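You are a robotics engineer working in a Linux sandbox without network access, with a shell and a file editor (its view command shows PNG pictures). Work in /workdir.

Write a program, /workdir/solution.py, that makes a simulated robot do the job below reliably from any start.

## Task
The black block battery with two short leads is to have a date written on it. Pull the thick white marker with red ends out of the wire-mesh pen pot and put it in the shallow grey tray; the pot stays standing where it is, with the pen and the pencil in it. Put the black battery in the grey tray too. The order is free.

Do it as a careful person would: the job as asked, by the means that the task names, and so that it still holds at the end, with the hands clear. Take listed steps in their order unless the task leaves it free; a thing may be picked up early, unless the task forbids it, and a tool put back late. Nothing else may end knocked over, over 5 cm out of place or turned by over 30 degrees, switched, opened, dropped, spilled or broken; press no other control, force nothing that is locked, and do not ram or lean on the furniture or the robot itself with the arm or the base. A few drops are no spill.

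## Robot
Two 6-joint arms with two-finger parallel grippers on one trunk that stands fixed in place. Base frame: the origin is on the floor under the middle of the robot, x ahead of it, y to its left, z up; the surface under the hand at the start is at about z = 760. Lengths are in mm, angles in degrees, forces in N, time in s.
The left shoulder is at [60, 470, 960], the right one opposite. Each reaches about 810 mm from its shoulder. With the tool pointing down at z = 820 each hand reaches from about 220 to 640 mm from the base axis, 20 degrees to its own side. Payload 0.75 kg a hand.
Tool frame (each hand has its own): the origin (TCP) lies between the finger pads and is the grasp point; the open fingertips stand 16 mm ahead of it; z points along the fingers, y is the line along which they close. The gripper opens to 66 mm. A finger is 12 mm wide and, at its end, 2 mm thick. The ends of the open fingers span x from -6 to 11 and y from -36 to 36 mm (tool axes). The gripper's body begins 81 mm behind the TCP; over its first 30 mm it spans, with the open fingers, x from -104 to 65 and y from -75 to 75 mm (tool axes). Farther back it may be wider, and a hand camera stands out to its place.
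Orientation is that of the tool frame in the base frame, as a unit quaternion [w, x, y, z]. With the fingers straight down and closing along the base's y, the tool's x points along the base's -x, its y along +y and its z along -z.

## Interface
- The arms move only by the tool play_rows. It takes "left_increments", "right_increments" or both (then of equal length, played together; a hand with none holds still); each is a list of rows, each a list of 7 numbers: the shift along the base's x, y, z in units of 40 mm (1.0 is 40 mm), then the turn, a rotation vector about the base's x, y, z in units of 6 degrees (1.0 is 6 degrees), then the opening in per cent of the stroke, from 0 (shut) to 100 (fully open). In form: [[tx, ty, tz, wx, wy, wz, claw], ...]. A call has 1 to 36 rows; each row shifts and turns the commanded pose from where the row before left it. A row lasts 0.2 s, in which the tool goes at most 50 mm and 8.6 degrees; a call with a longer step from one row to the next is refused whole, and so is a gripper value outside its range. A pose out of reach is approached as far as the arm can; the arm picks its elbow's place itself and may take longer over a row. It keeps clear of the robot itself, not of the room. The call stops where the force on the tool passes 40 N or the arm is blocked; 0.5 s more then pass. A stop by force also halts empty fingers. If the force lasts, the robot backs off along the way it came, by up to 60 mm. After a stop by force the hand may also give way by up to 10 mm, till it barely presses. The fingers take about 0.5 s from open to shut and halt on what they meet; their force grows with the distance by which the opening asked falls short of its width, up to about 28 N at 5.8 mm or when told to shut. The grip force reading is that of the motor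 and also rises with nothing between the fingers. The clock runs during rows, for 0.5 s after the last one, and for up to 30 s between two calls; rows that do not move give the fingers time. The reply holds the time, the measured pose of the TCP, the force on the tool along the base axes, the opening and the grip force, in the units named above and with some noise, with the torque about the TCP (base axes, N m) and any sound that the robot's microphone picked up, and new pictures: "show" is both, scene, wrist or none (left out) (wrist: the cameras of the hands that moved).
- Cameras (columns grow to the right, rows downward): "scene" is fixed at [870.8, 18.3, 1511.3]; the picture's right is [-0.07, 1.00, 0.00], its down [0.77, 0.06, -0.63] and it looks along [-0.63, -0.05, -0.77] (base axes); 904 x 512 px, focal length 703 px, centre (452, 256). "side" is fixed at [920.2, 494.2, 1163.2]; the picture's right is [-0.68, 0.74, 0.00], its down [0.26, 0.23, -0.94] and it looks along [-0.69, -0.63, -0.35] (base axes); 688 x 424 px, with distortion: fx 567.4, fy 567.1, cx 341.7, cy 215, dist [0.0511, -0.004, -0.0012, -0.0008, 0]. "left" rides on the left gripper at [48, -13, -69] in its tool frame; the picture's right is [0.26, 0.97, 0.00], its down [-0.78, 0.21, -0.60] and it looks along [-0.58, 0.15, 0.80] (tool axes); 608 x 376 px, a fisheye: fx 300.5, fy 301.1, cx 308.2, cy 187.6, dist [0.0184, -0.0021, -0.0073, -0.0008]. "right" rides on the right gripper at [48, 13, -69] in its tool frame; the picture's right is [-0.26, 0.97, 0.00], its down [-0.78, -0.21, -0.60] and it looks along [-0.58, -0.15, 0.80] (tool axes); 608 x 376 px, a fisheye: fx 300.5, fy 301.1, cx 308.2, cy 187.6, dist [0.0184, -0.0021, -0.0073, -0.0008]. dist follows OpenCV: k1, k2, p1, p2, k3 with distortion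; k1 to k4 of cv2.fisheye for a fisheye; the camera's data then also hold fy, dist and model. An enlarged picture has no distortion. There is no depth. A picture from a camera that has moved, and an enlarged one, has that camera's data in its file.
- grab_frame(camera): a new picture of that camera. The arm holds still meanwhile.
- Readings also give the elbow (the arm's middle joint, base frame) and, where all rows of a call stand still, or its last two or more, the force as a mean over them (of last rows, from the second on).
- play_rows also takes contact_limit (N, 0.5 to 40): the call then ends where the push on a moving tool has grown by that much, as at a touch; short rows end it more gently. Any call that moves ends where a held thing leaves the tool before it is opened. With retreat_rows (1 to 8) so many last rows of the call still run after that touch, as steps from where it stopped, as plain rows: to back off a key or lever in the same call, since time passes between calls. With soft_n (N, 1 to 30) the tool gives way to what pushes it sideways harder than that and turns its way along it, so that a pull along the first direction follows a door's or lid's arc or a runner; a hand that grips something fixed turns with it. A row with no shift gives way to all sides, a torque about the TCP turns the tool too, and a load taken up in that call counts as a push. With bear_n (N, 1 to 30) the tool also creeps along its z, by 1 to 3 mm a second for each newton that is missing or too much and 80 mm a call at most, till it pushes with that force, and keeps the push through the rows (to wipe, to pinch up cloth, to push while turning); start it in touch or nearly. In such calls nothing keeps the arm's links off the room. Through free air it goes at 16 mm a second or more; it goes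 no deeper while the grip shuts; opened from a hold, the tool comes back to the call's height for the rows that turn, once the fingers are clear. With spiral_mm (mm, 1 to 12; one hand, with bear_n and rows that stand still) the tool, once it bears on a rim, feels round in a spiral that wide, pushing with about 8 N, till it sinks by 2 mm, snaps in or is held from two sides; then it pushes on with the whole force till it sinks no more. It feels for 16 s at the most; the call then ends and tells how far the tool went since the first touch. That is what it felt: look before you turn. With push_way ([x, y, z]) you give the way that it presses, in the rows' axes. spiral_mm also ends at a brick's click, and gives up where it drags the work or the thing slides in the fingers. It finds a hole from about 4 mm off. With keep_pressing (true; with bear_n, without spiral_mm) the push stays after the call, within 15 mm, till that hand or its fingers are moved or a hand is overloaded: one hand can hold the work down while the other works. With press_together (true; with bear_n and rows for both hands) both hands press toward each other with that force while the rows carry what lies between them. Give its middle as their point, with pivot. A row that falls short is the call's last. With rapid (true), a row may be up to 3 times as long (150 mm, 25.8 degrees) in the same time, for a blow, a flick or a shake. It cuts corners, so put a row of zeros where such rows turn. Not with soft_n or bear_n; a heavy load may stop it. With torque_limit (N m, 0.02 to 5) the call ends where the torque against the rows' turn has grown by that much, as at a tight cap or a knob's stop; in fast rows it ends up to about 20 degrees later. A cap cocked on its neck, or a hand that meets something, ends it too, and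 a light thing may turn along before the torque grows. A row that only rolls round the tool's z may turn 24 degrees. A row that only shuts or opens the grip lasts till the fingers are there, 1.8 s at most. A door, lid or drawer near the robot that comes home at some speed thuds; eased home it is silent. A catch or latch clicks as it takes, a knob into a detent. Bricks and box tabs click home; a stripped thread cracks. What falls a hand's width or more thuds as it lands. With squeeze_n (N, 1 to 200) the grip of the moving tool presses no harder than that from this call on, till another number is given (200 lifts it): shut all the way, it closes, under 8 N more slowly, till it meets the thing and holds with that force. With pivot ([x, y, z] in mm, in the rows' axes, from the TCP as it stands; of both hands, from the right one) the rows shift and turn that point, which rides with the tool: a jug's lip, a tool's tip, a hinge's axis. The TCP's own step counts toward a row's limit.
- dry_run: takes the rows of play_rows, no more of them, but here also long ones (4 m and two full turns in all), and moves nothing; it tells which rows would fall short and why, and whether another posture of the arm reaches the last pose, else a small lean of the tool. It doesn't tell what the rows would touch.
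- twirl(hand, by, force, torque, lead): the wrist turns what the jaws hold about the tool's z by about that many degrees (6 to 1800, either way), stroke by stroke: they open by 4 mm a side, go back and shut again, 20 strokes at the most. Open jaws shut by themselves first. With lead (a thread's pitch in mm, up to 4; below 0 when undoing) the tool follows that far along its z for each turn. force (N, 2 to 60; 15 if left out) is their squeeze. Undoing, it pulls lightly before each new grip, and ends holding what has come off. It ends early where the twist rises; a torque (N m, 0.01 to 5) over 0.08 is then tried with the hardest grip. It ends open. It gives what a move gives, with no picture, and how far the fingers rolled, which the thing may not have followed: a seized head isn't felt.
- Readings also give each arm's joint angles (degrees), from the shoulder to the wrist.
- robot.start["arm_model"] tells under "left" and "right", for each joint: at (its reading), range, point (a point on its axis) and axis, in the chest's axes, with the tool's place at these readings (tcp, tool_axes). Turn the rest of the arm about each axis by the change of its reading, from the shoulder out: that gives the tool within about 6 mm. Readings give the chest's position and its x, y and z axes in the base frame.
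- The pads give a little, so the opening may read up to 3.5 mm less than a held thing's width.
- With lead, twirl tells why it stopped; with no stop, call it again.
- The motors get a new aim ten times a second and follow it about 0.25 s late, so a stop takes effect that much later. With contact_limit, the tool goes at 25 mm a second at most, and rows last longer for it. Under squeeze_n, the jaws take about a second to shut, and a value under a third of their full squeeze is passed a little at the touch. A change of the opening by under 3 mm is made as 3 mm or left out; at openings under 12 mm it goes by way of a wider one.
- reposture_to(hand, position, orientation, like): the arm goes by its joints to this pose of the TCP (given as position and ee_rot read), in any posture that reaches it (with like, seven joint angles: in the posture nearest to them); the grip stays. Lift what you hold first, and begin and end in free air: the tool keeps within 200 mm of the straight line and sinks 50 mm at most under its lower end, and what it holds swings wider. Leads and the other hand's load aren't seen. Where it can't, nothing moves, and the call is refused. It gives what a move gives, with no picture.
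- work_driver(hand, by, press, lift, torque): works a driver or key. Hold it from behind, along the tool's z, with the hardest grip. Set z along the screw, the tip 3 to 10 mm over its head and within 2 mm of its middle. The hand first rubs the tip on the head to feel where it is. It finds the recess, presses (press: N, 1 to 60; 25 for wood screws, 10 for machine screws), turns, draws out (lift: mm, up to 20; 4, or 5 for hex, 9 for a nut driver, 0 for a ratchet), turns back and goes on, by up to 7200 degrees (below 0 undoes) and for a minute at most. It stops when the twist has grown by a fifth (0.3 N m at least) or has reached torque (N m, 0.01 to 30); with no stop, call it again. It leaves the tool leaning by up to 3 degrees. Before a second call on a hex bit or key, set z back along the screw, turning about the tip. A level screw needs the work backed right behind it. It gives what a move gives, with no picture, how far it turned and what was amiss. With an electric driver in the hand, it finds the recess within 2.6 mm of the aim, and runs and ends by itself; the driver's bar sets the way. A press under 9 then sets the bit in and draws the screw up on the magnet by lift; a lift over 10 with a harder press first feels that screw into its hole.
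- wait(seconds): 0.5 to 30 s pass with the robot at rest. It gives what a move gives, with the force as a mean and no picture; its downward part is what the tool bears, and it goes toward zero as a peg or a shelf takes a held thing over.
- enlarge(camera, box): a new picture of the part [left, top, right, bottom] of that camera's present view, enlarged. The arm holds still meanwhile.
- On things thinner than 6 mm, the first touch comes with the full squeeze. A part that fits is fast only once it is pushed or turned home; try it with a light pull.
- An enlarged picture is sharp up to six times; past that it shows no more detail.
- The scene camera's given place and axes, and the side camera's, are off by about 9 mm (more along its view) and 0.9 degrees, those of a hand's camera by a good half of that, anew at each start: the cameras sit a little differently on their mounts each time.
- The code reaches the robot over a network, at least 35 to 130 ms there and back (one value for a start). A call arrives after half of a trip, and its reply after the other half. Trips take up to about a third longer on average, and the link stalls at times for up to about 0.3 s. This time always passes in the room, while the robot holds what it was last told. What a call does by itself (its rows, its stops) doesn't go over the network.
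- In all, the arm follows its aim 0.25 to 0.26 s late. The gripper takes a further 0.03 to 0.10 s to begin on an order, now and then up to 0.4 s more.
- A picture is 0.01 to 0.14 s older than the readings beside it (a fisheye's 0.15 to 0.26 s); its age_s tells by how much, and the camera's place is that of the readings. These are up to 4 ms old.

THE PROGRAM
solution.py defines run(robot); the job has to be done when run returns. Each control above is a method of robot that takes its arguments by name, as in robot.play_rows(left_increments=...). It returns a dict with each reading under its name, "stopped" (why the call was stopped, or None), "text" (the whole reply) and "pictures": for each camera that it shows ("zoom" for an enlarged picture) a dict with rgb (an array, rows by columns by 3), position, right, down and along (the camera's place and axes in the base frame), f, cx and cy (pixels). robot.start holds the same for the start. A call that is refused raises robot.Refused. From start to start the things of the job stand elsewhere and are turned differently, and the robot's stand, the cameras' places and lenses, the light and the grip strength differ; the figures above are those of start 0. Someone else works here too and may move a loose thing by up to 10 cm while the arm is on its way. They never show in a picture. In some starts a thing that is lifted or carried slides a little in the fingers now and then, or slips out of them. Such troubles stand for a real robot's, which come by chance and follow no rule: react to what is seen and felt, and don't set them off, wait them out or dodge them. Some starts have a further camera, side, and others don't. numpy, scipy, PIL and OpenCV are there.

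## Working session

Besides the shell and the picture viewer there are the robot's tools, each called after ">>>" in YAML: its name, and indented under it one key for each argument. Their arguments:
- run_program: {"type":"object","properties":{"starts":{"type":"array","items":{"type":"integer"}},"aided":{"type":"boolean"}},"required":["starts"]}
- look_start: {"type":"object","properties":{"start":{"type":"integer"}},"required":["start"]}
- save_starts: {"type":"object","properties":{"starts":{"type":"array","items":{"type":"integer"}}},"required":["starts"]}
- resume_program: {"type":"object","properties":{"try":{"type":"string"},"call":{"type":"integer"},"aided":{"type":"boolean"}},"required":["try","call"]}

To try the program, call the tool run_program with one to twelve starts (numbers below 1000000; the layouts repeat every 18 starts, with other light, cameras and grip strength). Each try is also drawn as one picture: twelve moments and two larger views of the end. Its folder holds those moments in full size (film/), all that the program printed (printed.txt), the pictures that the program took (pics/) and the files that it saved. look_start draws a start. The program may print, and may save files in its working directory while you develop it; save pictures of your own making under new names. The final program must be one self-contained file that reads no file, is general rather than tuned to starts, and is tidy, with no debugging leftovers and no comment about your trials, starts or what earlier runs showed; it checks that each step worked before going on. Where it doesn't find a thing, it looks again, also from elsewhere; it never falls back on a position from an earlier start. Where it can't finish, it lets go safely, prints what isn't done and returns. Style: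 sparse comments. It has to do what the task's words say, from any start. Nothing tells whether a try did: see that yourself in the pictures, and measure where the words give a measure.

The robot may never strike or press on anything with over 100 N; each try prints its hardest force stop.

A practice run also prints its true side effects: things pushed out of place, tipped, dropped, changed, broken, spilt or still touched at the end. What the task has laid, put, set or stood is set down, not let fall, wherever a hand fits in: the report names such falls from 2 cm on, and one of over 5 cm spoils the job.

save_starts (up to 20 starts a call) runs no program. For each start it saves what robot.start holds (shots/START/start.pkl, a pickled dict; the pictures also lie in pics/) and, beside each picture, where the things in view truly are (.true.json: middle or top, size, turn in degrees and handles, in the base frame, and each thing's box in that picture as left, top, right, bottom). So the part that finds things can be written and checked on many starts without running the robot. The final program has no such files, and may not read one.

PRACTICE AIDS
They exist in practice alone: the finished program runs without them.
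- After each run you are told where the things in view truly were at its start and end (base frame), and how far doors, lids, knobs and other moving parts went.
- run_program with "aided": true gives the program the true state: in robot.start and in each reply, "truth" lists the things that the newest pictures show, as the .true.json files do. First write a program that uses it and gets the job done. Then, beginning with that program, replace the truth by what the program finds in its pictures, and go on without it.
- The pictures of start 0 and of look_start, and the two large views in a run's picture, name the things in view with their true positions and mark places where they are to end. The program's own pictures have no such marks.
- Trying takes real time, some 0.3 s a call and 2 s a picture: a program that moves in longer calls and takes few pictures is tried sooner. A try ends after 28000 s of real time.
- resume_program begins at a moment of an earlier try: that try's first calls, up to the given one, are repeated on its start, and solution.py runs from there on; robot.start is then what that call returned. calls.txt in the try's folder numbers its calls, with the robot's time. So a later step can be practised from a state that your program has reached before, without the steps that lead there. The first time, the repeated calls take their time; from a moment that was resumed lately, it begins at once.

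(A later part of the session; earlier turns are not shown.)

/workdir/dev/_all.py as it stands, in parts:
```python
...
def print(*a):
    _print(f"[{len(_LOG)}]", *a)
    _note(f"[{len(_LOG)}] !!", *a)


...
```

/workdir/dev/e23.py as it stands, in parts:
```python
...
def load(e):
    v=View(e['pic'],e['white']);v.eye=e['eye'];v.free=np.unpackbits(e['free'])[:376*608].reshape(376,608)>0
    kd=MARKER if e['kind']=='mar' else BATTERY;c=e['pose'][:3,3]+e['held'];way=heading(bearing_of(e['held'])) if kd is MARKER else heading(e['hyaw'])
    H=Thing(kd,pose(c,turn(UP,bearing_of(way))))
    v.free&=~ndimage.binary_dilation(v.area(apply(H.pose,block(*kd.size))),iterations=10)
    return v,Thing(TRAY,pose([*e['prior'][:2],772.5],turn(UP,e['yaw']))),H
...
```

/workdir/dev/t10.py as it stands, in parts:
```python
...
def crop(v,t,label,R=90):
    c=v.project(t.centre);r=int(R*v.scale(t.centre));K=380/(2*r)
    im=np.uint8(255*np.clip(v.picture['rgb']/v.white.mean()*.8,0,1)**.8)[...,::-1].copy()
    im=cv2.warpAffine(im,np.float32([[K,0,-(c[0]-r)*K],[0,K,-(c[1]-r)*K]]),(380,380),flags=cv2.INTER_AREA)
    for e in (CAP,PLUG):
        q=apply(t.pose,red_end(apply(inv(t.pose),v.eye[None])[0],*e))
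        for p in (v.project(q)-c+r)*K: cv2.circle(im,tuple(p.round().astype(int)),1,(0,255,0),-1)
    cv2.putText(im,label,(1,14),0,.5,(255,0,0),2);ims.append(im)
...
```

```bash
cd /workdir && python - <<'E'
from PIL import Image
import glob
fs=sorted(glob.glob('runs/042_start630006/film/*'))
o=Image.new('RGB',(1800,500))
for k,i in enumerate((5,6,7)):
    im=Image.open(fs[i]).convert('RGB').crop((190,170,430,370)).resize((600,500),Image.LANCZOS)
    o.paste(im,(600*k,0))
o.save('v/edge630006.png')
E
sed -n 855,900p solution.py; sed -n 1000,1060p solution.py; ls runs/042_start630006/pics | head -80 | tr '\n' ' '
```

```text
        top = grid(np.linspace(-length, length, 21), np.linspace(-width, width, 16), [height])
        return apply(thing.pose, top[(np.abs(top[:, :2]) > (length - 1, width - 1)).any(1)])
    return apply(thing.pose, grid(np.linspace(-length, length, int(length / 6) + 1), (-width, width), (-height, height)))


class Things(dict):
    """The known things by their kinds, the table's bare places, and the bounds of whatever else is on it."""
    bare = clutter = np.zeros((0, 3))
    offset = 0  # how far the hands have shifted it all from where the fixed camera saw it

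    def chart(self, view, links):
        """Something may stand wherever the table's top is hidden, as high as it stays hidden."""
        white = (view.level > 0.7) & ~((view.bluish > 0.08) & tray_grey(view))
        bare = share(from_above(view, white, TABLE), norm(STENCIL, axis=-1) < 50) > 0.97
        self.bare = PLAN[::4, ::4][bare[::4, ::4]]
        plain = (view.level > 0.55) & (np.ptp(view.tone, axis=2) < 0.25 * view.level)
        known = np.any([view.area(body) for body in [*map(surface, self.values()), *links]], 0)
        clear = ndimage.binary_erosion(plain, iterations=3, border_value=1) | ndimage.binary_dilation(known, iterations=20)
        top = white | (TRAY in self and self[TRAY].area(view))
        hidden, bounds = from_above(view, top, TABLE)[::6, ::6].cumsum(0) > 2.5, []  # past the table's near edge
        for z in TABLE + np.array([15, 40, 65, 90]):
            hidden &= from_above(view, clear, z)[::6, ::6] < 0.5
            bounds.append(PLAN[::6, ::6][hidden & ~ndimage.binary_erosion(hidden)] + z * UP)
        bounds = np.concatenate(bounds[1:])
        self.clutter = bounds[apart(bounds[:, None], self.middles()).min(1) < 340]

    def middles(self):
        known = [thing.centre for thing in self.values() if not thing.upright]
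        return np.array(known or grid([420], (-200, 0, 200), [TABLE]))

    def shift(self, by):
        by = by * (1, 1, 0)
        self.update({kind: thing.moved(by) for kind, thing in self.items()})
        self.bare, self.clutter, self.offset = self.bare + by, self.clutter + by, self.offset + by

    def margin(self, kind):
        return inside(self[TRAY], self[kind].pose, kind) if {kind, TRAY} <= self.keys() else -np.inf

    def stowed(self, kind):
        """What slopes next to a wall lies up on the rim."""
        return kind in self and self.margin(kind) > -6 + 70 * abs(self[kind].axis[2])

    def obstacles(self, *but):
        return [*filter(len, [SHELF, self.clutter]), *(surface(thing) for kind, thing in self.items() if kind not in but)]

    def obstacles_round(self, thing):
        places = things.bare[apart(things.bare, arm.shoulder) < 700]
        places = places[np.argsort(apart(places, arm.shoulder * (1, -1, 1)))[:150]]
    turns = pose(axes=turn(UP, np.arange(0, 360, 7.5)) @ grip.level)
    turns[:, :2, 3] = -(turns @ held.pose)[:, :2, 3]
    underside = lowest(turns @ held.pose, body_box(kind)) + 4 * (kind is MARKER)
    turns[:, 2, 3] = (FLOOR if to_tray else TABLE) - np.minimum(underside, lowest(turns, hand_boxes(kind.size[1])))
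    poses = (pose(places * (1, 1, 0))[:, None] @ turns).reshape(-1, 4, 4)
    _, _, angles, slack = arm.posture(poses)
    slack = np.minimum(slack, arm.slack(raised(poses, carrying_height(kind))))
    cost = 0.8 * lack(slack, 25) + np.where(slack > 3, 0, np.inf)
    cost += 0.03 * lack(150, np.abs(angles.T - grip.wrist).max(1))
    if to_tray:
        margin = inside(tray, poses @ held.pose, kind)
        cost += 1.2 * lack(margin, 20 + LEADS if kind is BATTERY else 26) + np.where(margin > 8, 0, np.inf)
        if kind is BATTERY:  # off to one side, leads and all, so that a lane stays free for the marker
            ends = apply(inv(tray.pose) @ poses @ held.pose, (kind.size[0] / 2 + LEADS) * np.array([-AHEAD, AHEAD]))
            cost += lack(np.maximum(ends.min(1), -ends.max(1))[:, :2], (10, 24)) @ (0.1, 0.6)
    else:
        cost += 0.6 * lack(550, apart((poses @ held.pose)[:, :3, 3], arm.shoulder * (1, -1, 1)))
    around = [surface(tray), *things.obstacles(kind, TRAY)]
    found = np.inf, None
    for batch in np.array_split(np.argsort(cost), len(cost) // 100 + 1):
        if not len(batch) or cost[batch[0]] >= found[0]:
            break
        gaps = arm.gaps(poses[batch], around, release_opening(kind), held)
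        total = cost[batch] + (0.8 * lack(gaps, 24) + 3 * lack(gaps, 8) + 100 * (gaps < 1)).sum(0)
        total += 0.4 * lack(gaps[1:].min(0), 42)
        if total.min() < found[0]:
            found = total.min(), poses[batch[total.argmin()]]
    return found


def lookout(arm, view, tray, obstacles, z):
    """A pose at this height, with the hand turned as it is, from which its camera shows more of the tray."""
    steps = range(-160, 161, 20)
    shifts = grid(steps, steps, [z - arm.pose[2, 3]])
    poses, shown = pose(shifts) @ arm.pose, third_wall(view, pose(-shifts) @ tray.pose).clip(0, 60)
    gaps = arm.gaps(poses, obstacles, arm.width, arm.held)
    cost = 0.15 * norm(shifts, axis=1) + 10 * lack(arm.slack(poses), 8) + 4 * lack(gaps, 35).sum(0)
    return poses[np.argmin(cost - ndimage.uniform_filter(shown.reshape(len(steps), -1), 3).ravel())]


def crowding(arm, poses, points, eyes):
    """How much the arm at these poses is in the way of work at the points, and of the cameras' sight of them."""
    elbow, wrist = arm.posture(poses)[:2]
    bracket = apply(poses, [[-85, 0, -110]])[:, 0]
    body = np.stack([(arm.shoulder + elbow) / 2, elbow, (elbow + wrist) / 2, wrist, bracket, poses[:, :3, 3]], 1)
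    cost = 3 * lack(apart(body[:, :, None], points).min((1, 2)), 330)
    for weight, eye in zip((3, 1), eyes):
        cost += weight * np.mean([lack(distance_to_line(body, eye, point).min(1), 130) for point in points], 0)
    return cost


def parking(arm, points, eyes):
    bearings, radii = grid(np.sign(arm.shoulder[1]) * np.arange(-30, 91, 15), (250, 380)).T
    spots = pose(arm.shoulder + radii[:, None] * heading(bearings) + 70 * UP, turn(UP, bearings) @ DOWN)
    poses = np.concatenate([arm.pose[None], spots])
    effort = 0.03 * norm(poses[:, :3, 3] - arm.pose[:3, 3], axis=1) + 60 * np.append(0, radii > 250)
    return poses[np.argmin(crowding(arm, poses, points, eyes) + effort)]


000_left.json 000_left.png 000_right.json 000_right.png 000_scene.json 000_scene.png 000_side.json 000_side.png 004_scene.json 004_scene.png 005_zoom.json 005_zoom.png 006_zoom.json 006_zoom.png 007_zoom.json 007_zoom.png 010_right.json 010_right.png 014_right.json 014_right.png 016_right.json 016_right.png 029_scene.json 029_scene.png 030_zoom.json 030_zoom.png 031_zoom.json 031_zoom.png 032_zoom.json 032_zoom.png 035_right.json 035_right.png 042_right.json 042_right.png 045_right.json 045_right.png 055_right.json 055_right.png 068_scene.json 068_scene.png 069_zoom.json 069_zoom.png 070_zoom.json 070_zoom.png 073_left.json 073_left.png 079_left.json 079_left.png 082_left.json 082_left.png 097_scene.json 097_scene.png 098_zoom.json 098_zoom.png 099_zoom.json 099_zoom.png 100_zoom.json 100_zoom.png 101_side.json 101_side.png 102_zoom.json 102_zoom.png 105_left.json 105_left.png 108_left.json 108_left.png 111_left.json 111_left.png 120_left.json 120_left.png 123_left.json 123_left.png 135_scene.json 135_scene.png 136_zoom.json 136_zoom.png 137_zoom.json 137_zoom.png 140_left.json 140_left.png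 
```

View /workdir/v/edge630006.png

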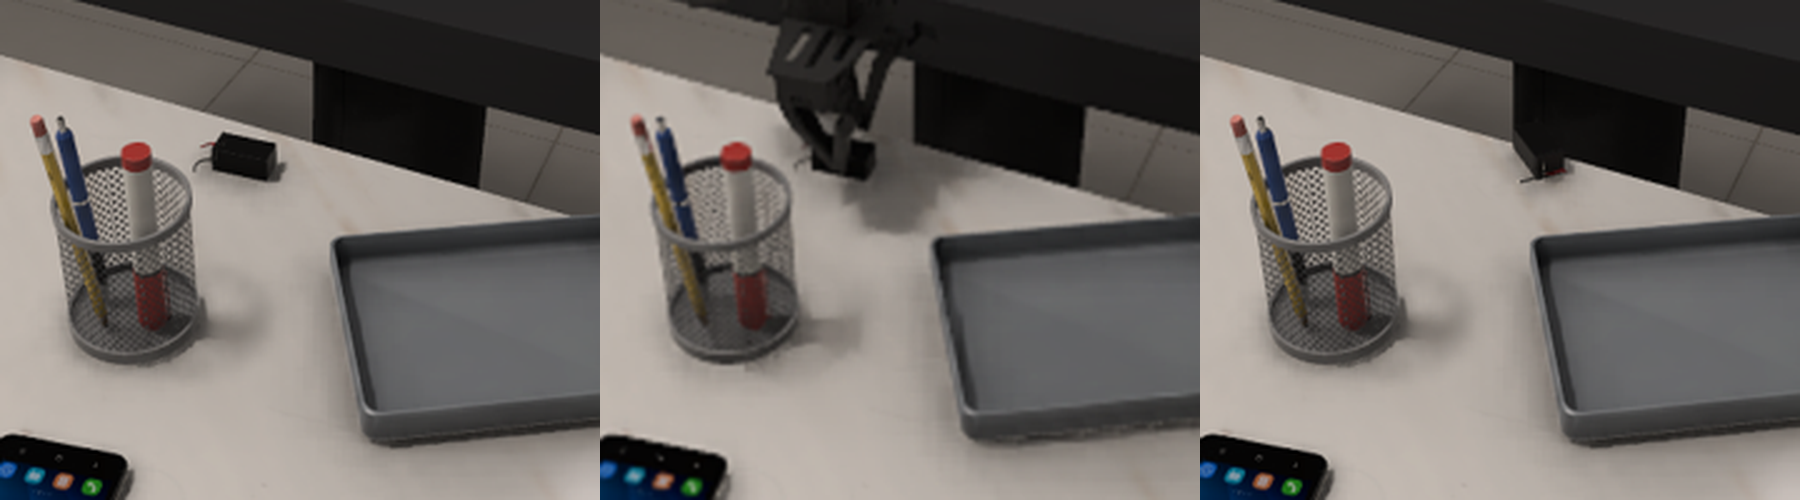

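```bash
cd /workdir && sed -n '14,30p;44,68p;82,98p' runs/042_start630006/calls.txt | cut -c1-170; ls src; wc -l src/*; ls dev
```

```text
14 30.2 s play_rows
15 31.6 s play_rows
16 33.0 s play_rows
17 34.7 s play_rows
18 36.2 s play_rows
19 37.2 s play_rows
20 38.6 s play_rows
21 40.9 s play_rows
22 44.6 s play_rows
23 44.7 s grab_frame
24 45.5 s enlarge
25 46.6 s enlarge
26 47.4 s enlarge
27 55.0 s play_rows
28 55.8 s play_rows
29 59.8 s play_rows
30 60.8 s play_rows
44 83.7 s play_rows
45 84.8 s play_rows
46 86.0 s play_rows
47 87.0 s play_rows
48 90.6 s play_rows
49 94.3 s play_rows
50 95.3 s play_rows
51 96.7 s play_rows
52 99.0 s play_rows
53 103.9 s play_rows
54 104.0 s grab_frame
55 104.8 s enlarge
56 105.9 s enlarge
57 113.5 s play_rows
58 114.3 s play_rows
59 118.3 s play_rows
60 119.5 s play_rows
61 120.5 s play_rows
62 121.6 s play_rows
63 122.4 s play_rows
64 124.4 s play_rows
65 125.5 s play_rows
66 126.3 s play_rows
67 130.3 s play_rows
68 133.9 s play_rows
82 154.5 s enlarge
83 161.9 s play_rows
84 162.7 s play_rows
85 166.5 s play_rows
86 167.7 s play_rows
87 168.6 s play_rows
88 170.6 s play_rows
89 171.5 s play_rows
90 175.2 s play_rows
91 178.8 s play_rows
92 180.2 s play_rows
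93 181.6 s play_rows
94 182.8 s play_rows
95 187.9 s play_rows
96 188.9 s play_rows
97 189.7 s play_rows
98 191.8 s play_rows
a_view.py
b_fit.py
c_find.py
d_arm.py
e_plan.py
f_job.py
  165 src/a_view.py
   64 src/b_fit.py
  342 src/c_find.py
  259 src/d_arm.py
  232 src/e_plan.py
  388 src/f_job.py
 1450 total
R36.npy
R37.npy
R_now.npy
R_z12.npy
R_z12t1.npy
R_z12t5.npy
_all.py
dbg.py
e1.pkl
e1.py
e10.py
e11.py
e12.py
e13.py
e14.py
e15.py
e16.py
e17.py
e18.py
e19.py
e20.py
e20b.py
e21.py
e22.py
e23.py
e24.py
e25.py
e26.py
e27.py
e28.py
e29.py
e30.py
e31.py
e32.py
e33.py
e34.py
e35.py
e36.py
e37.py
e38.py
e39.py
e40.py
e5.py
e6.py
e7.py
e7_0.pkl
e7_1.pkl
e8.py
e9.py
e_.py
ed.py
f1.py
f2.py
fc
fin.py
hc
k1.py
l_.txt
lib.py
m1.py
m2.py
m3.py
mf.py
mk.py
mz.py
o1.txt
o2.txt
p1.py
p2.py
pl.py
pl2.py
pots.pkl
probe_lib.py
prof.py
rl.py
s1.py
sh.py
sm.sh
t1.py
t10.py
t11.py
t2.py
t3.py
t4.py
t5.py
t6.py
t7.py
t8.py
t9.py
t_.py
tp.py
tq.py
tr.py
trays.pkl
trays2.pkl
v0.py
```

```bash
cd /workdir && sed -n 565,830p solution.py
```

```text
    found = []
    for middle, area in blobs((view.red > 0.25) & view.free):
        ray = view.ray(middle)
        spot = view.eye + ray * ((plug - view.eye) @ ray)
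        if norm(spot - plug) < 130 and 50 < area / view.scale(spot) ** 2 < 700:
            found.append(judged_plug(view, marker.moved(spot - plug), 6))
    return found


UPPER_ARM, FOREARM, HAND = 305.8, 300.1, 199.7
REACH = 585  # of the wrist; farther out, the joints' friction reads as a force that stops the arm
STROKE = 66.0
DOWN = np.diag([-1.0, 1.0, -1.0])
PAD = 2.5
FINGER = np.array([(PAD + side * x, y, z) for side in (-1, 1)
                   for x, y, z in ((4.9, 0.3, 16.8), (4.9, 2.1, 16.8), (15, 2.7, -15), (10.5, 18.2, -15))])
KNUCKLE = grid((-28, 32), (4, 32), (-45,))


class Setback(Exception):
    """A step did not work; the table has to be looked at again."""


def hand_boxes(opening):
    """The hand as boxes (lowest and highest corner) in the tool frame, mirrored in y."""
    y = opening / 2
    return np.array([((-5, y, 8), (10, y + 6, 16.5)), ((-10, y, -3), (15, y + 12, 8)), ((-16, y, -20), (21, y + 21, -3)),
                     ((-26, y, -70), (30, y + 30, -20)), ((-21, 0, -99), (21, 76, -70)), ((20, 0, -95), (66, 28, -62)),
                     ((-110, 0, -135), (-20, 28, -85)), ((-35, 0, -230), (33, 42, -88))], float)


def body_box(kind):
    return np.array([(-0.5, 0, -0.5), (0.5, 0.5, 0.5)])[None] * kind.size


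def clearance(poses, boxes, points):
    local = np.float32(apply(inv(poses), points))
    local[..., 1] = np.abs(local[..., 1])
    beyond = (np.maximum(np.maximum(low - local, local - high), 0) for low, high in np.float32(boxes))
    return np.sqrt(np.min([np.einsum("...i,...i", gap, gap).min(-1) for gap in beyond], 0))


def box_corners(boxes):
    return np.concatenate([grid((low[0], high[0]), (-high[1], high[1]), (low[2], high[2])) for low, high in boxes])


def lowest(poses, boxes):
    return apply(poses, box_corners(boxes))[..., 2].min(-1)


def distance_to_line(points, start, end):
    span = (end - start)[..., None, :]
    offset = points - start[..., None, :]
    along = np.clip((offset * span).sum(-1) / ((span ** 2).sum(-1) + 1e-9), 0, 1)
    return norm(offset - along[..., None] * span, axis=-1)


def backed(poses, distance):
    return poses @ pose([0, 0, -distance])


def raised(poses, distance):
    return pose(distance * UP) @ poses


def turn_between(start, end):
    return Rotation.from_matrix(end[..., :3, :3] @ np.swapaxes(start[..., :3, :3], -1, -2)).as_rotvec(degrees=True)


def path(start, goal, shares, vias=(), spin=0):
    """Poses at these shares of the way, which swing the tool's z over and roll about it."""
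    corners = np.array([start[:3, 3], *vias, goal[:3, 3]])
    run = np.append(0, np.cumsum(norm(np.diff(corners, axis=0), axis=1) + 1e-6))
    centres = np.stack([np.interp(shares * run[-1], run, column) for column in corners.T], 1)
    change = start[:3, :3].T @ goal[:3, :3]
    hinge, swing = unit(np.cross(UP, change[:, 2])), np.degrees(np.arccos(np.clip(change[2, 2], -1, 1)))
    rest = turn(hinge, -swing) @ change
    roll = bearing_of(rest[:, 0]) + spin
    return pose(centres, start[:3, :3] @ turn(hinge, shares * swing) @ turn(UP, shares * roll))


class Arm:
    def __init__(self, robot, side):
        self.robot, self.side = robot, side
        self.shoulder = np.add(robot.start["chest position"], robot.start["arm_model"][side]["point"][1])
        self.opening, self.held, self.engaged, self.rise = STROKE, None, False, 0.0
        self.mount, self.mount_support, self.white = np.zeros(3), 0.0, None
        self.note(robot.start)

    def note(self, reply):
        w, x, y, z = reply[self.side + "_ee_rot"]
        self.pose = pose(reply[self.side + "_position"] + self.rise * UP, Rotation.from_quat([x, y, z, w]).as_matrix())
        self.width = reply[self.side + "_gripper_width"]
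        self.leaning = reply[self.side + "_force"][2] > 11
        self.stopped, self.pictures = reply["stopped"], reply.get("pictures")

    def correct_height(self, change):
        """The hand is truly this much higher than was thought."""
        change = np.clip(self.rise + change, -25, 25) - self.rise
        self.rise += change
        self.pose = raised(self.pose, change)
        return change

    def grounded(self, seen, height):
        """A thing's known height tells how far the hand truly is above its reading."""
        return seen.moved(self.correct_height(height - seen.centre[2]) * UP)

    def posture(self, poses):
        """The elbow, the wrist, the wrist's three angles and the slack (mm or degrees) to the nearest limit."""
        wrist = backed(poses, HAND)[..., :3, 3]
        span = wrist - self.shoulder
        reach = norm(span, axis=-1)
        rise, bearing = np.degrees(np.arcsin(span[..., 2] / reach)), bearing_of(span)
        cosine = (UPPER_ARM ** 2 + reach ** 2 - FOREARM ** 2) / (2 * UPPER_ARM * reach)
        upper = rise + np.degrees(np.arccos(cosine.clip(-1, 1)))
        elbow = self.shoulder + UPPER_ARM * (turn(UP, bearing) @ turn(LEFT, -upper))[..., 0]
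        fall = np.degrees(np.arccos(unit(wrist - elbow)[..., 2]))
        hand = np.swapaxes(turn(UP, bearing) @ turn(LEFT, fall), -1, -2) @ poses[..., :3, :3]
        twist, bend, roll = angles = np.degrees([np.arctan2(hand[..., 1, 2], hand[..., 0, 2]),
                                                 np.arccos(hand[..., 2, 2].clip(-1, 1)),
                                                 np.arctan2(hand[..., 2, 1], -hand[..., 2, 0])])
        slack = np.min([REACH - reach, reach - 200, apart(wrist, self.shoulder) - 140, 3 * (upper - 9), 2 * (bend - 12),
                        2 * (125 - bend), 150 - np.abs(twist), 172 - np.abs(roll), 130 - np.abs(bearing)], 0)
        return elbow, wrist, angles, slack

    def links(self):
        """Convex bodies round the arm as it stands."""
        joints = [self.shoulder - 130 * UP, self.shoulder, *self.posture(self.pose)[:2]]
        links = [np.vstack([joint + block(90, 90, 90) for joint in pair]) for pair in zip(joints, joints[1:])]
        return [*links, apply(self.pose, box_corners(hand_boxes(STROKE)))]

    def slack(self, poses):
        return self.posture(poses)[3]

    def gaps(self, poses, obstacles, opening, held=None):
        """The room that the hand, the forearm and a held thing have to each obstacle."""
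        elbow, wrist = self.posture(poses)[:2]
        gaps = []
        for points in obstacles:
            gap = np.minimum(clearance(poses, hand_boxes(opening), points),
                             distance_to_line(points, elbow, wrist).min(-1) - 40)
            gaps.append(np.minimum(gap, clearance(poses @ held.pose, body_box(held.kind), points)) if held else gap)
        return np.array(gaps)

    def bottom(self, poses):
        hand = lowest(poses, hand_boxes(max(self.opening, self.width)))
        return np.minimum(hand, lowest(poses @ self.held.pose, body_box(self.held.kind))) if self.held else hand

    def play(self, poses, rest=1, **options):
        """Go through the poses, by steps from where the hand is measured to be."""
        poses = np.concatenate([self.pose[None], poses, *[poses[-1:]] * rest])
        claw = np.full((len(poses) - 1, 1), 100 * self.opening / STROKE)
        rows = np.hstack([np.diff(poses[:, :3, 3], axis=0) / 40, turn_between(poses[:-1], poses[1:]) / 6, claw])
        for part in np.array_split(rows, -(-len(rows) // 36)):
            self.note(self.robot.play_rows(**{self.side + "_increments": part.tolist()}, **options))
            if self.held and self.width < self.held.kind.size[2] / 2:
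                name, self.held = self.held.kind.name, None
                raise Setback(f"the {name} has slipped out of the fingers")
            if self.stopped:
                break

    def move(self, goal, step=20, vias=(), spin=0, **options):
        coarse = path(self.pose, goal, np.linspace(0, 1, 25), vias, spin)
        length = norm(np.diff(coarse[:, :3, 3], axis=0), axis=1).sum()
        angle = norm(turn_between(coarse[:-1], coarse[1:]), axis=1).sum()
        times = np.linspace(0, 1, 2 + int(max(length / step, angle / 5.5)))[1:]
        self.play(path(self.pose, goal, times - np.sin(2 * np.pi * times) / 15, vias, spin), **options)

    def settle(self, goal, within=3.0, tries=3, **how):
        """Move, and make up for what the soft joints leave short."""
        for _ in range(tries):
            self.move(goal, **how)
            if self.stopped:
                raise Setback(f"the {self.side} arm was stopped on its way")
            there = norm(goal[:3, 3] - self.pose[:3, 3]) < within and norm(turn_between(goal, self.pose)) < within + 1
            if there or self.leaning:
                break
            how = {}
        if norm(goal[:3, 3] - self.pose[:3, 3]) > 35:
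            raise Setback(f"the {self.side} arm did not get there")

    def travel(self, goal, obstacles, within=10.0):
        """Go by the shortest way that leaves room; a held thing is kept low."""
        a, b = self.pose[:3, 3], goal[:3, 3]
        ways = [[(a + b) / 2 + offset] for offset in grid(*[range(-160, 161, 80)] * 2, (0, 60))]
        ways += [[[*a[:2], z], [*b[:2], z]] for z in max(a[2], b[2]) + np.array([0, 50, 100, 160, 230])]
        shares = np.linspace(0, 1, 28)
        cheapest, choice = np.inf, None
        for vias, spin in product(ways, (0, -360, 360)):
            poses = path(self.pose, goal, shares, vias, spin)
            _, _, angles, slack = self.posture(poses)
            if np.abs(np.diff(angles)).max() > 60 or slack.min() < min(0, slack[0], slack[-1]) - 2:
                continue
            length = norm(np.diff(poses[:, :3, 3], axis=0), axis=1).sum()
            cost = length + bool(self.held) * 3 * (poses[:, 2, 3] - TABLE).mean()
            if cost < cheapest:
                gaps = self.gaps(poses, obstacles, max(self.opening, self.width), self.held)
                gaps = np.vstack([gaps, self.bottom(poses) - TABLE])
                wanted = np.minimum(gaps[:, :1] + length / 2 * shares, gaps[:, -1:] + length / 2 * (1 - shares))
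                wanted = np.minimum(wanted, 35)
                cost += (np.maximum(wanted - gaps, 0).max(1) ** 2).sum()
                if cost < cheapest:
                    cheapest, choice = cost, {"vias": vias, "spin": spin}
        if choice:
            self.settle(goal, within, step=28, **choice)
        else:
            self.reposture(goal)

    def reposture(self, goal):
        """Go by the joints, high over the table, where rows cannot turn the wrist round."""
        self.move(raised(self.pose, max(0, TABLE + 300 - self.pose[2, 3])))
        over = raised(goal, max(0, TABLE + 300 - goal[2, 3]))
        x, y, z, w = Rotation.from_matrix(over[:3, :3]).as_quat().tolist()
        self.note(self.robot.reposture_to(hand=self.side, position=over[:3, 3].tolist(), orientation=[w, x, y, z]))
        self.settle(goal, 10)

    def feel_down(self):
        """Creep down till the hand, or what it holds, touches; tell whether it does."""
        while self.bottom(self.pose) > TABLE - 35:
            before = self.pose[2, 3]
            self.play(self.pose[None], rest=14, bear_n=3, push_way=[0, 0, -1])
            if before - self.pose[2, 3] < 8:
                return True
        return False

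    def set_down(self, goal, leeway):
        """Lower what is held till it touches; tell whether that was about where it should."""
        self.settle(raised(goal, 26), 5, 2, step=8)
        touched = self.feel_down()
        return touched and self.pose[2, 3] - goal[2, 3] < leeway

    def release(self, opening):
        """Ease off before opening, so that the fingertips drag nothing along."""
        self.held, self.engaged = None, False
        self.play(raised(self.pose, 14)[None])
        self.grip(min(opening, STROKE))
        self.move(raised(self.pose, 100), step=15)

    def grip(self, opening):
        self.opening = opening
        self.play(self.pose[None], rest=2)

    def fingers(self, shape, mount):
        """Both fingers in the base frame, as a camera sees them that sits this far off its given place."""
        return [apply(self.pose, (shape + [0, self.width / 2, 0]) * [1, side, 1] - mount) for side in (-1, 1)]

    def look(self):
        """A view of the hand camera, whose place on the hand is trued up by the fingers in it."""
        self.play(self.pose[None], rest=0, show="wrist")
        picture = self.pictures[self.side]
        view = View(picture, shift=self.rise * UP)
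        if self.white is None or view.white.sum() > self.white.sum():
            self.white = view.white
        if self.mount_support < 0.55 and self.width > 40:
            for guess in [np.zeros(3), *grid((-6, 6), (-4, 4), (-6, 6))]:
                change, support = fit(view, view.dark, lambda by: self.fingers(FINGER, guess + by), (6, 6, 6), 6, 0.15)
                if support > self.mount_support:
                    self.mount, self.mount_support = guess + change, support
        view = View(picture, self.white, self.pose[:3, :3] @ self.mount + self.rise * UP)
        for finger in self.fingers(FINGER, 0) + self.fingers(np.vstack([FINGER[FINGER[:, 2] < 0], KNUCKLE]), 0):
            view.free &= ~ndimage.binary_dilation(view.area(finger), iterations=4)
        return view


GRIP_OPENING = 48.0
LEADS = 16  # how far they stand out from the battery
```

```bash
cd /workdir && sed -n 915,1000p solution.py; echo ......; sed -n 1060,1431p solution.py
```

```text
    return np.stack([np.cross(closing, pointing), closing, pointing], -1)


def grips_from_above(thing):
    """Tool poses on a thing that lies on its side, their levelled axes and costs."""
    bearings = bearing_of(thing.axis) + np.array([-90, 90])
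    skews, shifts = (range(-36, 37, 12), (0, -8, 8)) if thing.kind is BATTERY else ((0,), range(-45, 46, 15))
    bearing, skew, roll, pitch, shift = grid(bearings, skews, range(-16, 17, 8), range(-40, 41, 8), shifts).T
    axes = tool_axes(unit(heading(bearing + skew) + np.tan(np.radians(roll))[:, None] * UP), pitch)
    poses = pose(thing.centre + shift[:, None] * thing.axis, axes) @ pose([-PAD, 0, -9])
    underside = thing.centre[2] + shift * thing.axis[2] - thing.kind.size[2] / 2
    poses[:, 2, 3] += underside + 2.5 - lowest(poses, hand_boxes(GRIP_OPENING)[:1])
    slope = np.degrees(np.arcsin(thing.axis[2]))
    cost = np.abs([skew, roll, pitch, shift]).T @ (0.9, 1.2, 0.3, 34 / thing.kind.size[0])
    cost += lack(32, np.abs(pitch)) + 5 * lack(24, np.abs(skew))
    return poses, turn(unit(np.cross(UP, thing.axis)), slope) @ axes, cost


def grips_from_beside(marker):
    """Tool poses across the top of a standing marker, the axes that lay it flat, foot first, and costs."""
    spin, pitch, depth = grid(range(0, 360, 10), range(-80, 81, 6), (15, 19, 23)).T
    closing = turn(marker.axis, spin) @ marker.pose[:3, 1]
    axes = tool_axes(closing, pitch)
    slant = np.degrees(np.arccos(-axes[:, :, 2] @ marker.axis))
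    poses = pose(marker.centre + (MARKER.size[0] / 2 - depth)[:, None] * marker.axis, axes) @ pose([-PAD, 0, -6])
    up = -unit(axes[:, :, 2] + np.cos(np.radians(slant))[:, None] * marker.axis)
    flat = np.stack([np.broadcast_to(marker.axis, up.shape), np.cross(up, marker.axis), up], 1)
    cost = 40 * np.abs(closing[:, 2]) + 0.3 * np.abs(slant - 66) + 1.5 * (23 - depth)
    usable = (slant > 50) & (slant < 85) & (np.abs(closing[:, 2]) < 0.45)
    return poses[usable], (turn(LEFT, -4) @ flat @ axes)[usable], cost[usable]


def grips(arm, thing, things):
    """The grips that the arm can take, the easiest first."""
    poses, levels, cost = grips_from_beside(thing) if thing.upright else grips_from_above(thing)
    lift = 140 if thing.upright else carrying_height(thing.kind)
    _, _, angles, slack = zip(*map(arm.posture, (poses, backed(poses, 110), raised(poses, lift))))
    slack = np.min(slack, 0)
    able = (slack > 3) & (np.ptp(angles, axis=0).max(0) < 120)
    if not able.any():
        return []
    poses, wrists, levels, cost = poses[able], angles[0].T[able], levels[able], cost[able] + 0.8 * lack(slack[able], 25)
    around = things.obstacles_round(thing)
    gaps = np.min([arm.gaps(backed(poses, back), around, GRIP_OPENING) for back in (0, 40, 80, 120)], 0)
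    cost += (0.8 * lack(gaps, 28) + 3 * lack(gaps, 7) + 100 * (gaps < 1)).sum(0)
    return [Grip(arm, poses[i], wrists[i], levels[i], cost[i]) for i in np.argsort(cost)]


def vantage(tool, thing):
    """A pose short of a grip, from which the hand camera has the thing in view."""
    middle = (inv(tool) @ thing.pose)[0, 3]
    return tool @ pose([middle + 58 if thing.kind is MARKER and not thing.upright else 15, 0, -110])


def squeezed(thing, tool):
    """The thing in the tool frame, once the pads have lined it up between them."""
    held = Thing(thing.kind, inv(tool) @ thing.pose)
    held = held.moved(0, unit(np.cross(LEFT, held.axis)) * np.degrees(np.arcsin(held.axis[1])))
    return held.moved(-held.centre[1] * LEFT)


def inside(tray, poses, kind):
    """How far the thing at these poses keeps within the tray's walls."""
    corners = apply(inv(tray.pose) @ poses, block(*kind.size))
    return (TRAY_FLOOR - np.abs(corners[..., :2])).min((-1, -2))


def carrying_height(kind):
    """A long thing hangs lower if it swings in the fingers."""
    return 31 + 0.44 * kind.size[0]


def release_opening(kind):
    return kind.size[1] + 14


def rest(grip, held, things, to_tray):
    """The cost and tool pose of the best way to set the held thing down.

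    That is in the tray, or else at one of the bare places, where the other arm can take it.
    """
    arm, tray, kind = grip.arm, things[TRAY], held.kind
    if to_tray:
        places = apply(tray.pose, grid(range(-70, 71, 14), range(-48, 49, 12), [0]))
    else:
        places = things.bare[apart(things.bare, arm.shoulder) < 700]
......

ROUNDS = 16
CLOSE_UP = {"spread": (12, 12, 8, 3, 3, 10), "least_seen": 0.7}


def yaw_between(thing, seen):
    return 0.0 if thing.upright else (bearing_of(seen.axis) - bearing_of(thing.axis) + 90) % 180 - 90


def displacement(thing, seen):
    """The shift and the turn about the vertical that take a thing to where it is seen."""
    return pose(seen.centre, turn(UP, yaw_between(thing, seen))) @ pose(-thing.centre)


def plausible(thing):
    return thing is not None and thing.score > 0.6 * thing.kind.sure


def height_on(ground, thing):
    return thing.centre[2] + ground - lowest(thing.pose, body_box(thing.kind))


def at_pot(thing, pot):
    ends = apply(thing.pose, [-20 * AHEAD, 20 * AHEAD]) * (1, 1, 0)
    return pot is not None and distance_to_line(pot.centre * (1, 1, 0), *ends).min() < 40


class Job:
    def __init__(self, robot):
        self.robot = robot
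        self.arms = [Arm(robot, side) for side in ("left", "right")]
        self.cameras = [name for name in ("scene", "side") if name in robot.start["pictures"]]
        self.eyes = [np.array(robot.start["pictures"][name]["position"], float) for name in self.cameras]
        self.things, self.laid, self.mistakes, self.failed_grips = Things(), {}, [], []
        self.attempt, self.tries = None, {BATTERY: 0, MARKER: 0}

    def other(self, arm):
        return self.arms[arm is self.arms[0]]

    def fixed_view(self, camera):
        return View(self.robot.grab_frame(camera=camera)["pictures"][camera])

    def enlarged(self, camera, view, point, radius):
        middle, half = view.project(point), radius * view.scale(point)
        box = np.clip([middle - half, middle + half], 0, view.size).round().astype(int)
        if camera is None or (box[1] - box[0]).min() < 16:
            return view
        return View(self.robot.enlarge(camera=camera, box=box.ravel().tolist())["pictures"]["zoom"], view.white)

    def views(self):
        """The fixed cameras; then these again with the arms aside; then the hand cameras over the table."""
        for again in (False, True):
            if again and not any([self.park(arm) for arm in self.arms]):
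                break
            for camera in self.cameras:
                yield camera, self.fixed_view(camera)
        middle = self.things.middles().mean(0)
        for arm in sorted(self.arms, key=lambda arm: apart(arm.shoulder, middle)):
            self.park(self.other(arm))
            towards = bearing_of(middle - arm.shoulder)
            for bearing, radius in ((towards, 430), (towards + 30, 430), (towards - 30, 430), (towards, 300)):
                arm.opening = STROKE
                spot = arm.shoulder + radius * heading(bearing) + 50 * UP
                arm.travel(pose(spot, turn(UP, bearing) @ turn(LEFT, -20) @ DOWN), self.things.obstacles(), 30)
                yield None, arm.look()

    def doubts(self, thing):
        """How often a hand has failed to find the thing about here."""
        return sum(other.kind is thing.kind and apart(other.centre, thing.centre) < 40 for other in self.mistakes)

    def checked(self, camera, view, guess, tray):
        """A candidate, judged anew in an enlarged picture, or else by how sharply the hand camera shows it."""
        near = self.enlarged(camera, view, guess.centre, guess.kind.size[0] / 2 + 26)
        if near is view:
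            guess = guess.scored(min(1.0, view.scale(guess.centre)))
        else:
            if guess.kind is BATTERY:
                guess = battery_at(near, guess.centre)
            else:
                guess = judged_marker(near, guess, spread=(6, 6, 4, 3, 3, 4))
            ground = FLOOR if plausible(tray) and inside(tray, guess.pose, guess.kind) > -25 else TABLE
            guess = sighted_at(near, guess, height_on(ground, guess))
        laid = self.laid.get(guess.kind)
        return guess.scored(1.3 if laid and apart(guess.centre, laid.centre) < 60 else 1)

    def sightings(self, camera, view, wanted):
        """The best candidate of each kind in one view."""
        pot, tray, seen = best(find_pots(view)), find_tray(view), []
        if plausible(pot) and wanted & {POT, MARKER}:
            near = self.enlarged(camera, view, pot.centre + 30 * UP, 105)
            pot = best([pot, judged_pot(near, pot, 8)])
            seen += [*pens_in_pot(near, pot), *filter(plausible, [marker_in_pot(near, pot)])]
        seen += filter(plausible, [pot, tray])
        pot = pot if pot and pot.score > 0.45 else self.things.get(POT)
        for kind, find in ((BATTERY, find_batteries), (MARKER, find_lying_markers)):
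            if kind not in wanted or any(thing.kind is kind and thing.score > kind.sure for thing in seen):
                continue
            guesses = [guess for guess in find(view, **({} if camera else CLOSE_UP)) if not at_pot(guess, pot)]
            for guess in sorted(guesses, key=lambda guess: -guess.score)[:3]:
                if guess.score > 0.15 and plausible(guess := self.checked(camera, view, guess, tray)):
                    seen.append(guess.scored(0.75 ** max(0, self.doubts(guess) - 1)))
                    if seen[-1].score > 0.85:
                        break
        return {thing.kind: thing for thing in sorted(seen, key=lambda thing: thing.score)}

    def survey(self):
        """Find everything afresh.

        Each camera is a little off, so later views are laid over the first, and what stands in the pot goes with the pot.
        """
        found, things, wanted = {}, {}, {TRAY, POT, BATTERY, MARKER, PEN, PENCIL}
        for camera, view in self.views():
            seen = self.sightings(camera, view, wanted)
            shifts = [found[kind].centre - seen[kind].centre for kind in (POT, TRAY) if kind in seen and kind not in wanted]
            shift = next((shift for shift in shifts if norm(shift) < 70), 0)
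            for kind in wanted & seen.keys():
                thing = seen[kind].moved(-seen[POT].centre if seen[kind].upright else shift)
                found[kind] = best(filter(None, [found.get(kind), thing]))
            things = {kind: thing.moved(found[POT].centre) if thing.upright else thing for kind, thing in found.items()}
            wanted -= {kind for kind, thing in found.items() if thing.score > kind.sure}
            self.things.update(things)
            if camera == "scene":
                overview = view, [link for arm in self.arms for link in arm.links()]
            if wanted <= {PEN, PENCIL}:
                break
        for kind in self.things.keys() - things.keys():
            del self.things[kind]
        self.things.offset = 0
        self.things.chart(*overview)

    def park(self, arm):
        goal = parking(arm, self.things.middles(), self.eyes)
        if np.allclose(goal, arm.pose) or norm(goal[:3, 3] - arm.pose[:3, 3]) < 40:
            return False
        arm.travel(goal, self.things.obstacles(), 30)
        return True

    def plan(self, thing, ready=None):
        """The easiest grip, and whether it takes the thing to the tray or only to where the other arm takes over."""
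        cheapest, choice = np.inf, None
        detour = 45 * (1 + (thing.kind is MARKER) + 2 * (thing.kind in self.laid))
        for arm in self.arms:
            def effort(grip):
                failures, changed = sum(map(grip.like, self.failed_grips)), ready is not None and not grip.like(ready)
                return grip.cost + 0.03 * norm(turn_between(arm.pose, grip.pose)) + 25 * max(0, failures - 1) + 50 * changed

            options = sorted(grips(arm, thing, self.things)[:600], key=effort)
            for to_tray in (True, False):
                for grip in options[:80 if to_tray else 20]:
                    cost = effort(grip) + (0 if to_tray else detour)
                    if cost < cheapest:
                        cost += rest(grip, squeezed(thing, grip.pose), self.things, to_tray)[0]
                        if cost < cheapest:
                            cheapest, choice = cost, (grip, to_tray)
        if not choice:
            raise Setback(f"the {thing.kind.name} is out of reach")
        return choice

    def seek(self, arm, thing):
        """Find the thing in the hand camera. Only there is its place known closely enough to grip it."""
        view = arm.look()
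        if thing.kind is BATTERY:
            guesses = [levelled(guess) for guess in find_batteries(view, **CLOSE_UP)]
        elif thing.upright:
            guesses = find_plugs(view, thing)
        else:
            guesses = find_lying_markers(view, yaws=bearing_of(thing.axis) + np.arange(-21, 22, 3), **CLOSE_UP)
        # The cameras disagree, but a big difference more likely means that the thing has been moved.
        reach, yaw = (75, 90) if self.doubts(thing) else (40, 25)
        seen = best(guess.scored(1 - apart(guess.centre, thing.centre) / 400) for guess in guesses
                    if apart(guess.centre, thing.centre) < reach and abs(yaw_between(thing, guess)) <= yaw)
        if not seen or seen.score < 0.28:
            self.mistakes.append(thing)
            raise Setback(f"the {thing.kind.name} is not where it was seen")
        seen = arm.grounded(seen, height_on(FLOOR if seen.upright else TABLE, seen))
        self.things.shift(seen.centre - thing.centre)
        self.things[thing.kind] = seen

    def track(self, arm, thing):
        """Find the thing again from close by, and tell how it lies off its expected pose."""
        view = arm.look()
        if thing.kind is BATTERY:
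            seen = battery_about(view, thing, 12, **CLOSE_UP)
        elif thing.upright:
            seen = best([judged_plug(view, thing, 8), *find_plugs(view, thing)])
        else:
            judged = partial(judged_marker, view, reach=7, spread=(8, 8, 5, 2, 2, 4), least_seen=0.5)
            seen = best(judged(thing.moved(shift)) for shift in grid((0, -8, 8), (0, -8, 8), [0]))
        if not plausible(seen) or norm(seen.centre - thing.centre) > 22:
            raise Setback(f"the {thing.kind.name} is not before the fingers")
        return displacement(thing, arm.grounded(seen, thing.centre[2]))

    def approach(self, kind):
        """Bring a hand before the thing, and choose the grip by what it sees there; a far thing may prove nearer."""
        thing = self.things[kind]
        inward = min(((arm.shoulder - thing.centre) * (1, 1, 0) for arm in self.arms), key=norm)
        grip, to_tray = self.plan(thing.moved(unit(inward) * np.clip(norm(inward) - 675, 0, 70)))
        for _ in range(4):
            self.attempt = aim = grip
            self.park(self.other(aim.arm))
            aim.arm.opening = STROKE
            aim.arm.travel(vantage(aim.pose, self.things[kind]), self.things.obstacles())
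            self.seek(aim.arm, self.things[kind])
            grip, to_tray = self.plan(self.things[kind], aim)
            if grip.like(aim) and norm((grip.pose - aim.pose)[:3, 3]) < 45:
                return grip, to_tray
        raise Setback(f"the {kind.name} does not keep its place")

    def pick(self, kind, grip):
        arm, thing = grip.arm, self.things[kind]
        goal, leeway = (grip.pose, (5, 4.5, 4.5)) if thing.upright else (raised(grip.pose, 8), (6, 4.5, 9))
        span = np.ptp(apply(inv(grip.pose) @ thing.pose, block(*kind.size))[:, 1])
        arm.opening, arm.engaged = max(GRIP_OPENING, span + 12), True
        arm.settle(backed(goal, 75), 8)
        arm.settle(backed(goal, 40), 4)
        for attempt in range(4):
            change = self.track(arm, thing)
            self.things.shift(apply(change, thing.centre[None])[0] - thing.centre)
            goal, thing = change @ goal, replace(thing, pose=change @ thing.pose)
            miss = (inv(arm.pose) @ goal)[:3, 3]
            if (np.abs(miss) < leeway).all() or arm.leaning or attempt == 3:
                break
            arm.settle(goal, 3.5, step=8)
        if (np.abs(miss) > 2 * np.array(leeway)).any():
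            raise Setback(f"the fingers did not get round the {kind.name}")
        if not thing.upright:
            arm.feel_down()
            arm.correct_height(TABLE - arm.bottom(arm.pose))
        arm.grip(0)
        if not 0.65 < arm.width / kind.size[1] < 1.3:
            raise Setback(f"the fingers did not close on the {kind.name}")
        arm.held = squeezed(thing, arm.pose)
        self.laid.pop(kind, None)
        if thing.upright:
            self.draw_out(arm, thing)
        else:
            arm.settle(raised(arm.pose, carrying_height(kind) - 5), 12)
        del self.things[kind]

    def draw_out(self, arm, marker):
        """Lift in short steps, so that the soft arm keeps its line; then draw back from the pens."""
        way, start = unit(marker.axis + UP), arm.pose
        start = pose(4 * unit((self.things[POT].centre - marker.centre) * (1, 1, 0))) @ start
        for _ in range(10):
            risen = (arm.pose - start)[:3, 3] @ way
            if risen > POT_RIM - FLOOR + 22:
                return arm.settle(pose(-70 * unit(start[:3, 2] * (1, 1, 0))) @ arm.pose, 30)
            arm.settle(pose((risen + 25) * way) @ start, 30, step=12)
        raise Setback("the marker does not come out of the pot")

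    def held_seen(self, arm, view):
        """The marker is long, so it matters if it has slid or swung in the fingers."""
        if arm.held.kind is MARKER:
            held = Thing(MARKER, arm.pose @ arm.held.pose)
            judged = partial(judged_marker, view, spread=(5,) * 6, least_seen=0.5)
            seen = best(judged(held.moved(slide * held.axis, swing * arm.pose[:3, 1]))
                        for slide, swing in grid((0, -8, -16), (0, -12, 12)))
            if seen.score > MARKER.sure:
                arm.held = squeezed(seen, arm.pose)

    def tray_seen(self, arm):
        """Find where the held thing is over the tray. The hand is not turned as it reads, so the tray keeps its turn."""
        found, height = False, arm.pose[2, 3] + 15
        for last in (False, False, True):
            view, tray = arm.look(), self.things[TRAY]
            self.held_seen(arm, view)
            held = arm.pose @ arm.held.pose
            view.free &= ~ndimage.binary_dilation(view.area(apply(held, block(*arm.held.kind.size))), iterations=10)
            seen = tray_below(view, tray)
            fits = seen.score > 0.6 and norm(turn_between(tray.pose, seen.pose)) < 13
            if fits:
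                shift = (held - tray.pose @ inv(seen.pose) @ held)[:3, 3]
                self.things.shift(shift)
                arm.correct_height(-shift[2])
            found |= fits
            goal = lookout(arm, view, seen if fits else tray, self.things.obstacles(TRAY), height)
            if last or fits and third_wall(view, seen.pose) > 35 or norm((goal - arm.pose)[:3, 3]) < 12:
                return found
            arm.travel(goal, self.things.obstacles())

    def tray_stands(self):
        """Ask the fixed cameras; if the tray has been moved, take it from them anew, with what lies in it."""
        tray = self.things[TRAY]
        for camera in self.cameras:
            seen = find_tray(self.fixed_view(camera))
            if seen and seen.score > 0.4:
                seen = seen.moved(self.things.offset)
                if apart(seen.centre, tray.centre) < 25 and abs(yaw_between(tray, seen)) < 8:
                    return True
                for kind in [*filter(self.things.stowed, self.laid), TRAY]:
                    self.things[kind] = replace(self.things[kind], pose=displacement(tray, seen) @ self.things[kind].pose)
                break
        return False

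    def lay(self, grip, to_tray, leeway):
        arm, held, kind, tray = grip.arm, grip.arm.held, grip.arm.held.kind, self.things[TRAY]
        goal = rest(grip, held, self.things, to_tray)[1]
        if goal is None:
            raise Setback(f"there is no room for the {kind.name}")
        arm.travel(raised(goal, carrying_height(kind)), self.things.obstacles())
        if not to_tray:
            self.held_seen(arm, arm.look())
        elif not self.tray_seen(arm) and not self.tray_stands():
            raise Setback("the tray is not where it was seen")
        goal = self.things[TRAY].pose @ inv(tray.pose) @ goal @ held.pose @ inv(arm.held.pose)
        arm.settle(raised(goal, 42), 6, vias=[[*goal[:2, 3], arm.pose[2, 3]]])
        if not arm.set_down(goal, leeway):
            arm.move(raised(goal, 60))
            raise Setback(f"the {kind.name} did not come to rest where it should")
        self.things[kind] = self.laid[kind] = Thing(kind, arm.pose @ arm.held.pose)
        arm.release(release_opening(kind))

    def place(self, grip, to_tray):
        """An early touch is the tray's rim, or, if it comes again, a thing that has slid in the fingers.

        Where the tray fails again and again, the thing goes on the table, to be taken anew.
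        """
        for attempt in range(5):
            try:
                return self.lay(grip, to_tray and attempt < 3, 18 if to_tray and not attempt else 34)
            except Setback as setback:
                if not grip.arm.held or attempt == 4:
                    raise
                print(f"Trying again: {setback}")

    def retire(self, arm):
        """Set down whatever is held, draw the open hand back and take the arm aside."""
        with suppress(Setback, self.robot.Refused):
            if arm.held:
                arm.feel_down()
        with suppress(Setback, self.robot.Refused):
            if arm.engaged:
                arm.release(max(arm.opening, arm.width + 16))
            self.park(arm)

    def due(self, kind):
        """What has fallen into the tray, or may hang on its rim by a lead, is taken up again and set down properly."""
        untidy = kind not in self.laid or kind is BATTERY and self.things.margin(kind) < LEADS + 1
        return not self.things.stowed(kind) or untidy and self.tries[kind] < 6

    def work(self):
        searches = 0
        for _ in range(ROUNDS):
            self.attempt = None
            for arm in self.arms:
                self.retire(arm)
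            try:
                self.survey()
                due = list(filter(self.due, self.tries))
                ready = [kind for kind in due if {kind, TRAY, POT} <= self.things.keys()]
                searches += not ready
                if not due or searches > 1:
                    return
                if ready:
                    kind = min(ready, key=lambda kind: self.tries[kind] // 4)
                    self.tries[kind] += 1
                    grip, to_tray = self.approach(kind)
                    self.pick(kind, grip)
                    self.place(grip, to_tray)
            except (Setback, self.robot.Refused) as setback:
                print(f"Trying again: {setback}")
                if self.attempt:
                    self.failed_grips.append(self.attempt)


def run(robot):
    job = Job(robot)
    job.work()
    for arm in job.arms:
        job.retire(arm)
    undone = [kind.name for kind in (BATTERY, MARKER) if not job.things.stowed(kind)]
    print(f"Not done: the tray does not hold the {' or the '.join(undone)}." if undone else "Both lie in the tray.")
```

```bash
cd /workdir && cat build.py; echo ....; cat dev/lib.py | head -60; echo ....; for f in runs/042_start630006/pics/{079,082,105,108,111,120}_left.json; do python -c "
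import json,sys
d=json.load(open('$f'));print('$f'[-13:],[round(x) for x in d['position']])"; done; sed -n '68,82p' runs/042_start630006/calls.txt; grep -n "^PLAN\|^STENCIL\|^SHELF\|^TABLE\|^def from_above\|^def share" -A3 solution.py | cut -c1-140
```

```text
import glob,sys
s=''.join(open(f).read() for f in sorted(glob.glob('/workdir/src/*.py')))
if 'final' in sys.argv: s=''.join(l for l in s.splitlines(True) if not l.rstrip().endswith('# DEBUG'))
else: s+=open('/workdir/dev/dbg.py').read()+f'\n_MODE = {sys.argv[-1]!r}\n'
open('/workdir/solution.py','w').write(s)
....
import sys,glob,types,pickle,os
os.chdir('/workdir');sys.path.insert(0,'/workdir')
_src=''.join(open(f).read() for f in sorted(glob.glob('/workdir/src/*.py')))
_src+=open('/workdir/dev/dbg.py').read()
if not os.path.exists('/workdir/dev/_all.py') or open('/workdir/dev/_all.py').read()!=_src: open('/workdir/dev/_all.py','w').write(_src)
from dev._all import *
import dev._all as S
from builtins import print
S.debug=print
from dev.v0 import grid as grid_
from dev.v0 import load,truth,STARTS,lay
def draw(v,corners,col=(0,255,0),im=None,k=1):
    if im is None: im=cv2.resize((255*(v.picture['rgb'][...,::-1]/255)**.75).astype(np.uint8),None,fx=k,fy=k,interpolation=cv2.INTER_CUBIC)
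    m,_=outline(v,corners,120)
    for p in (v.project(m@corners)+.5)*k-.5:
        if np.all(np.abs(p)<1e4): cv2.circle(im,(int(round(p[0])),int(round(p[1]))),1,col,-1)
    return im
....
079_left.json [296, 38, 892]
082_left.json [293, 42, 862]
105_left.json [256, 11, 963]
108_left.json [257, 11, 895]
111_left.json [255, 11, 855]
120_left.json [364, 220, 896]
68 133.9 s play_rows
69 135.4 s play_rows
70 136.8 s play_rows
71 138.0 s play_rows
72 140.5 s play_rows
73 141.5 s play_rows
74 143.0 s play_rows
75 145.2 s play_rows
76 149.9 s play_rows
77 150.0 s grab_frame
78 150.8 s enlarge
79 152.3 s enlarge
80 153.1 s enlarge
81 153.3 s grab_frame
82 154.5 s enlarge
14:TABLE = 760.0
15-AHEAD, LEFT, UP = np.eye(3)
16-
17-
--
330:PLAN = grid(range(-100, 900, CELL), range(-1250, 1250, CELL), [0]).reshape(1000 // CELL, -1, 3)
331:STENCIL = grid(*[range(-140, 141, CELL)] * 2, [0]).reshape(280 // CELL + 1, -1, 3)
332-
333-
334:def from_above(view, image, z):
335-    pixels = view.project(PLAN + z * UP).clip(-9, 9999).astype(np.float32)
336-    return cv2.remap(np.float32(image & view.free), pixels, None, cv2.INTER_LINEAR)
337-
--
339:def share(plan, stencil):
340-    return cv2.filter2D(plan, -1, np.float32(stencil / stencil.sum()), borderType=cv2.BORDER_CONSTANT)
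341-
342-
--
831:SHELF = grid([150, 185], range(-600, 601, 20), [835])
832-
833-
834-@dataclass(frozen=True)
```

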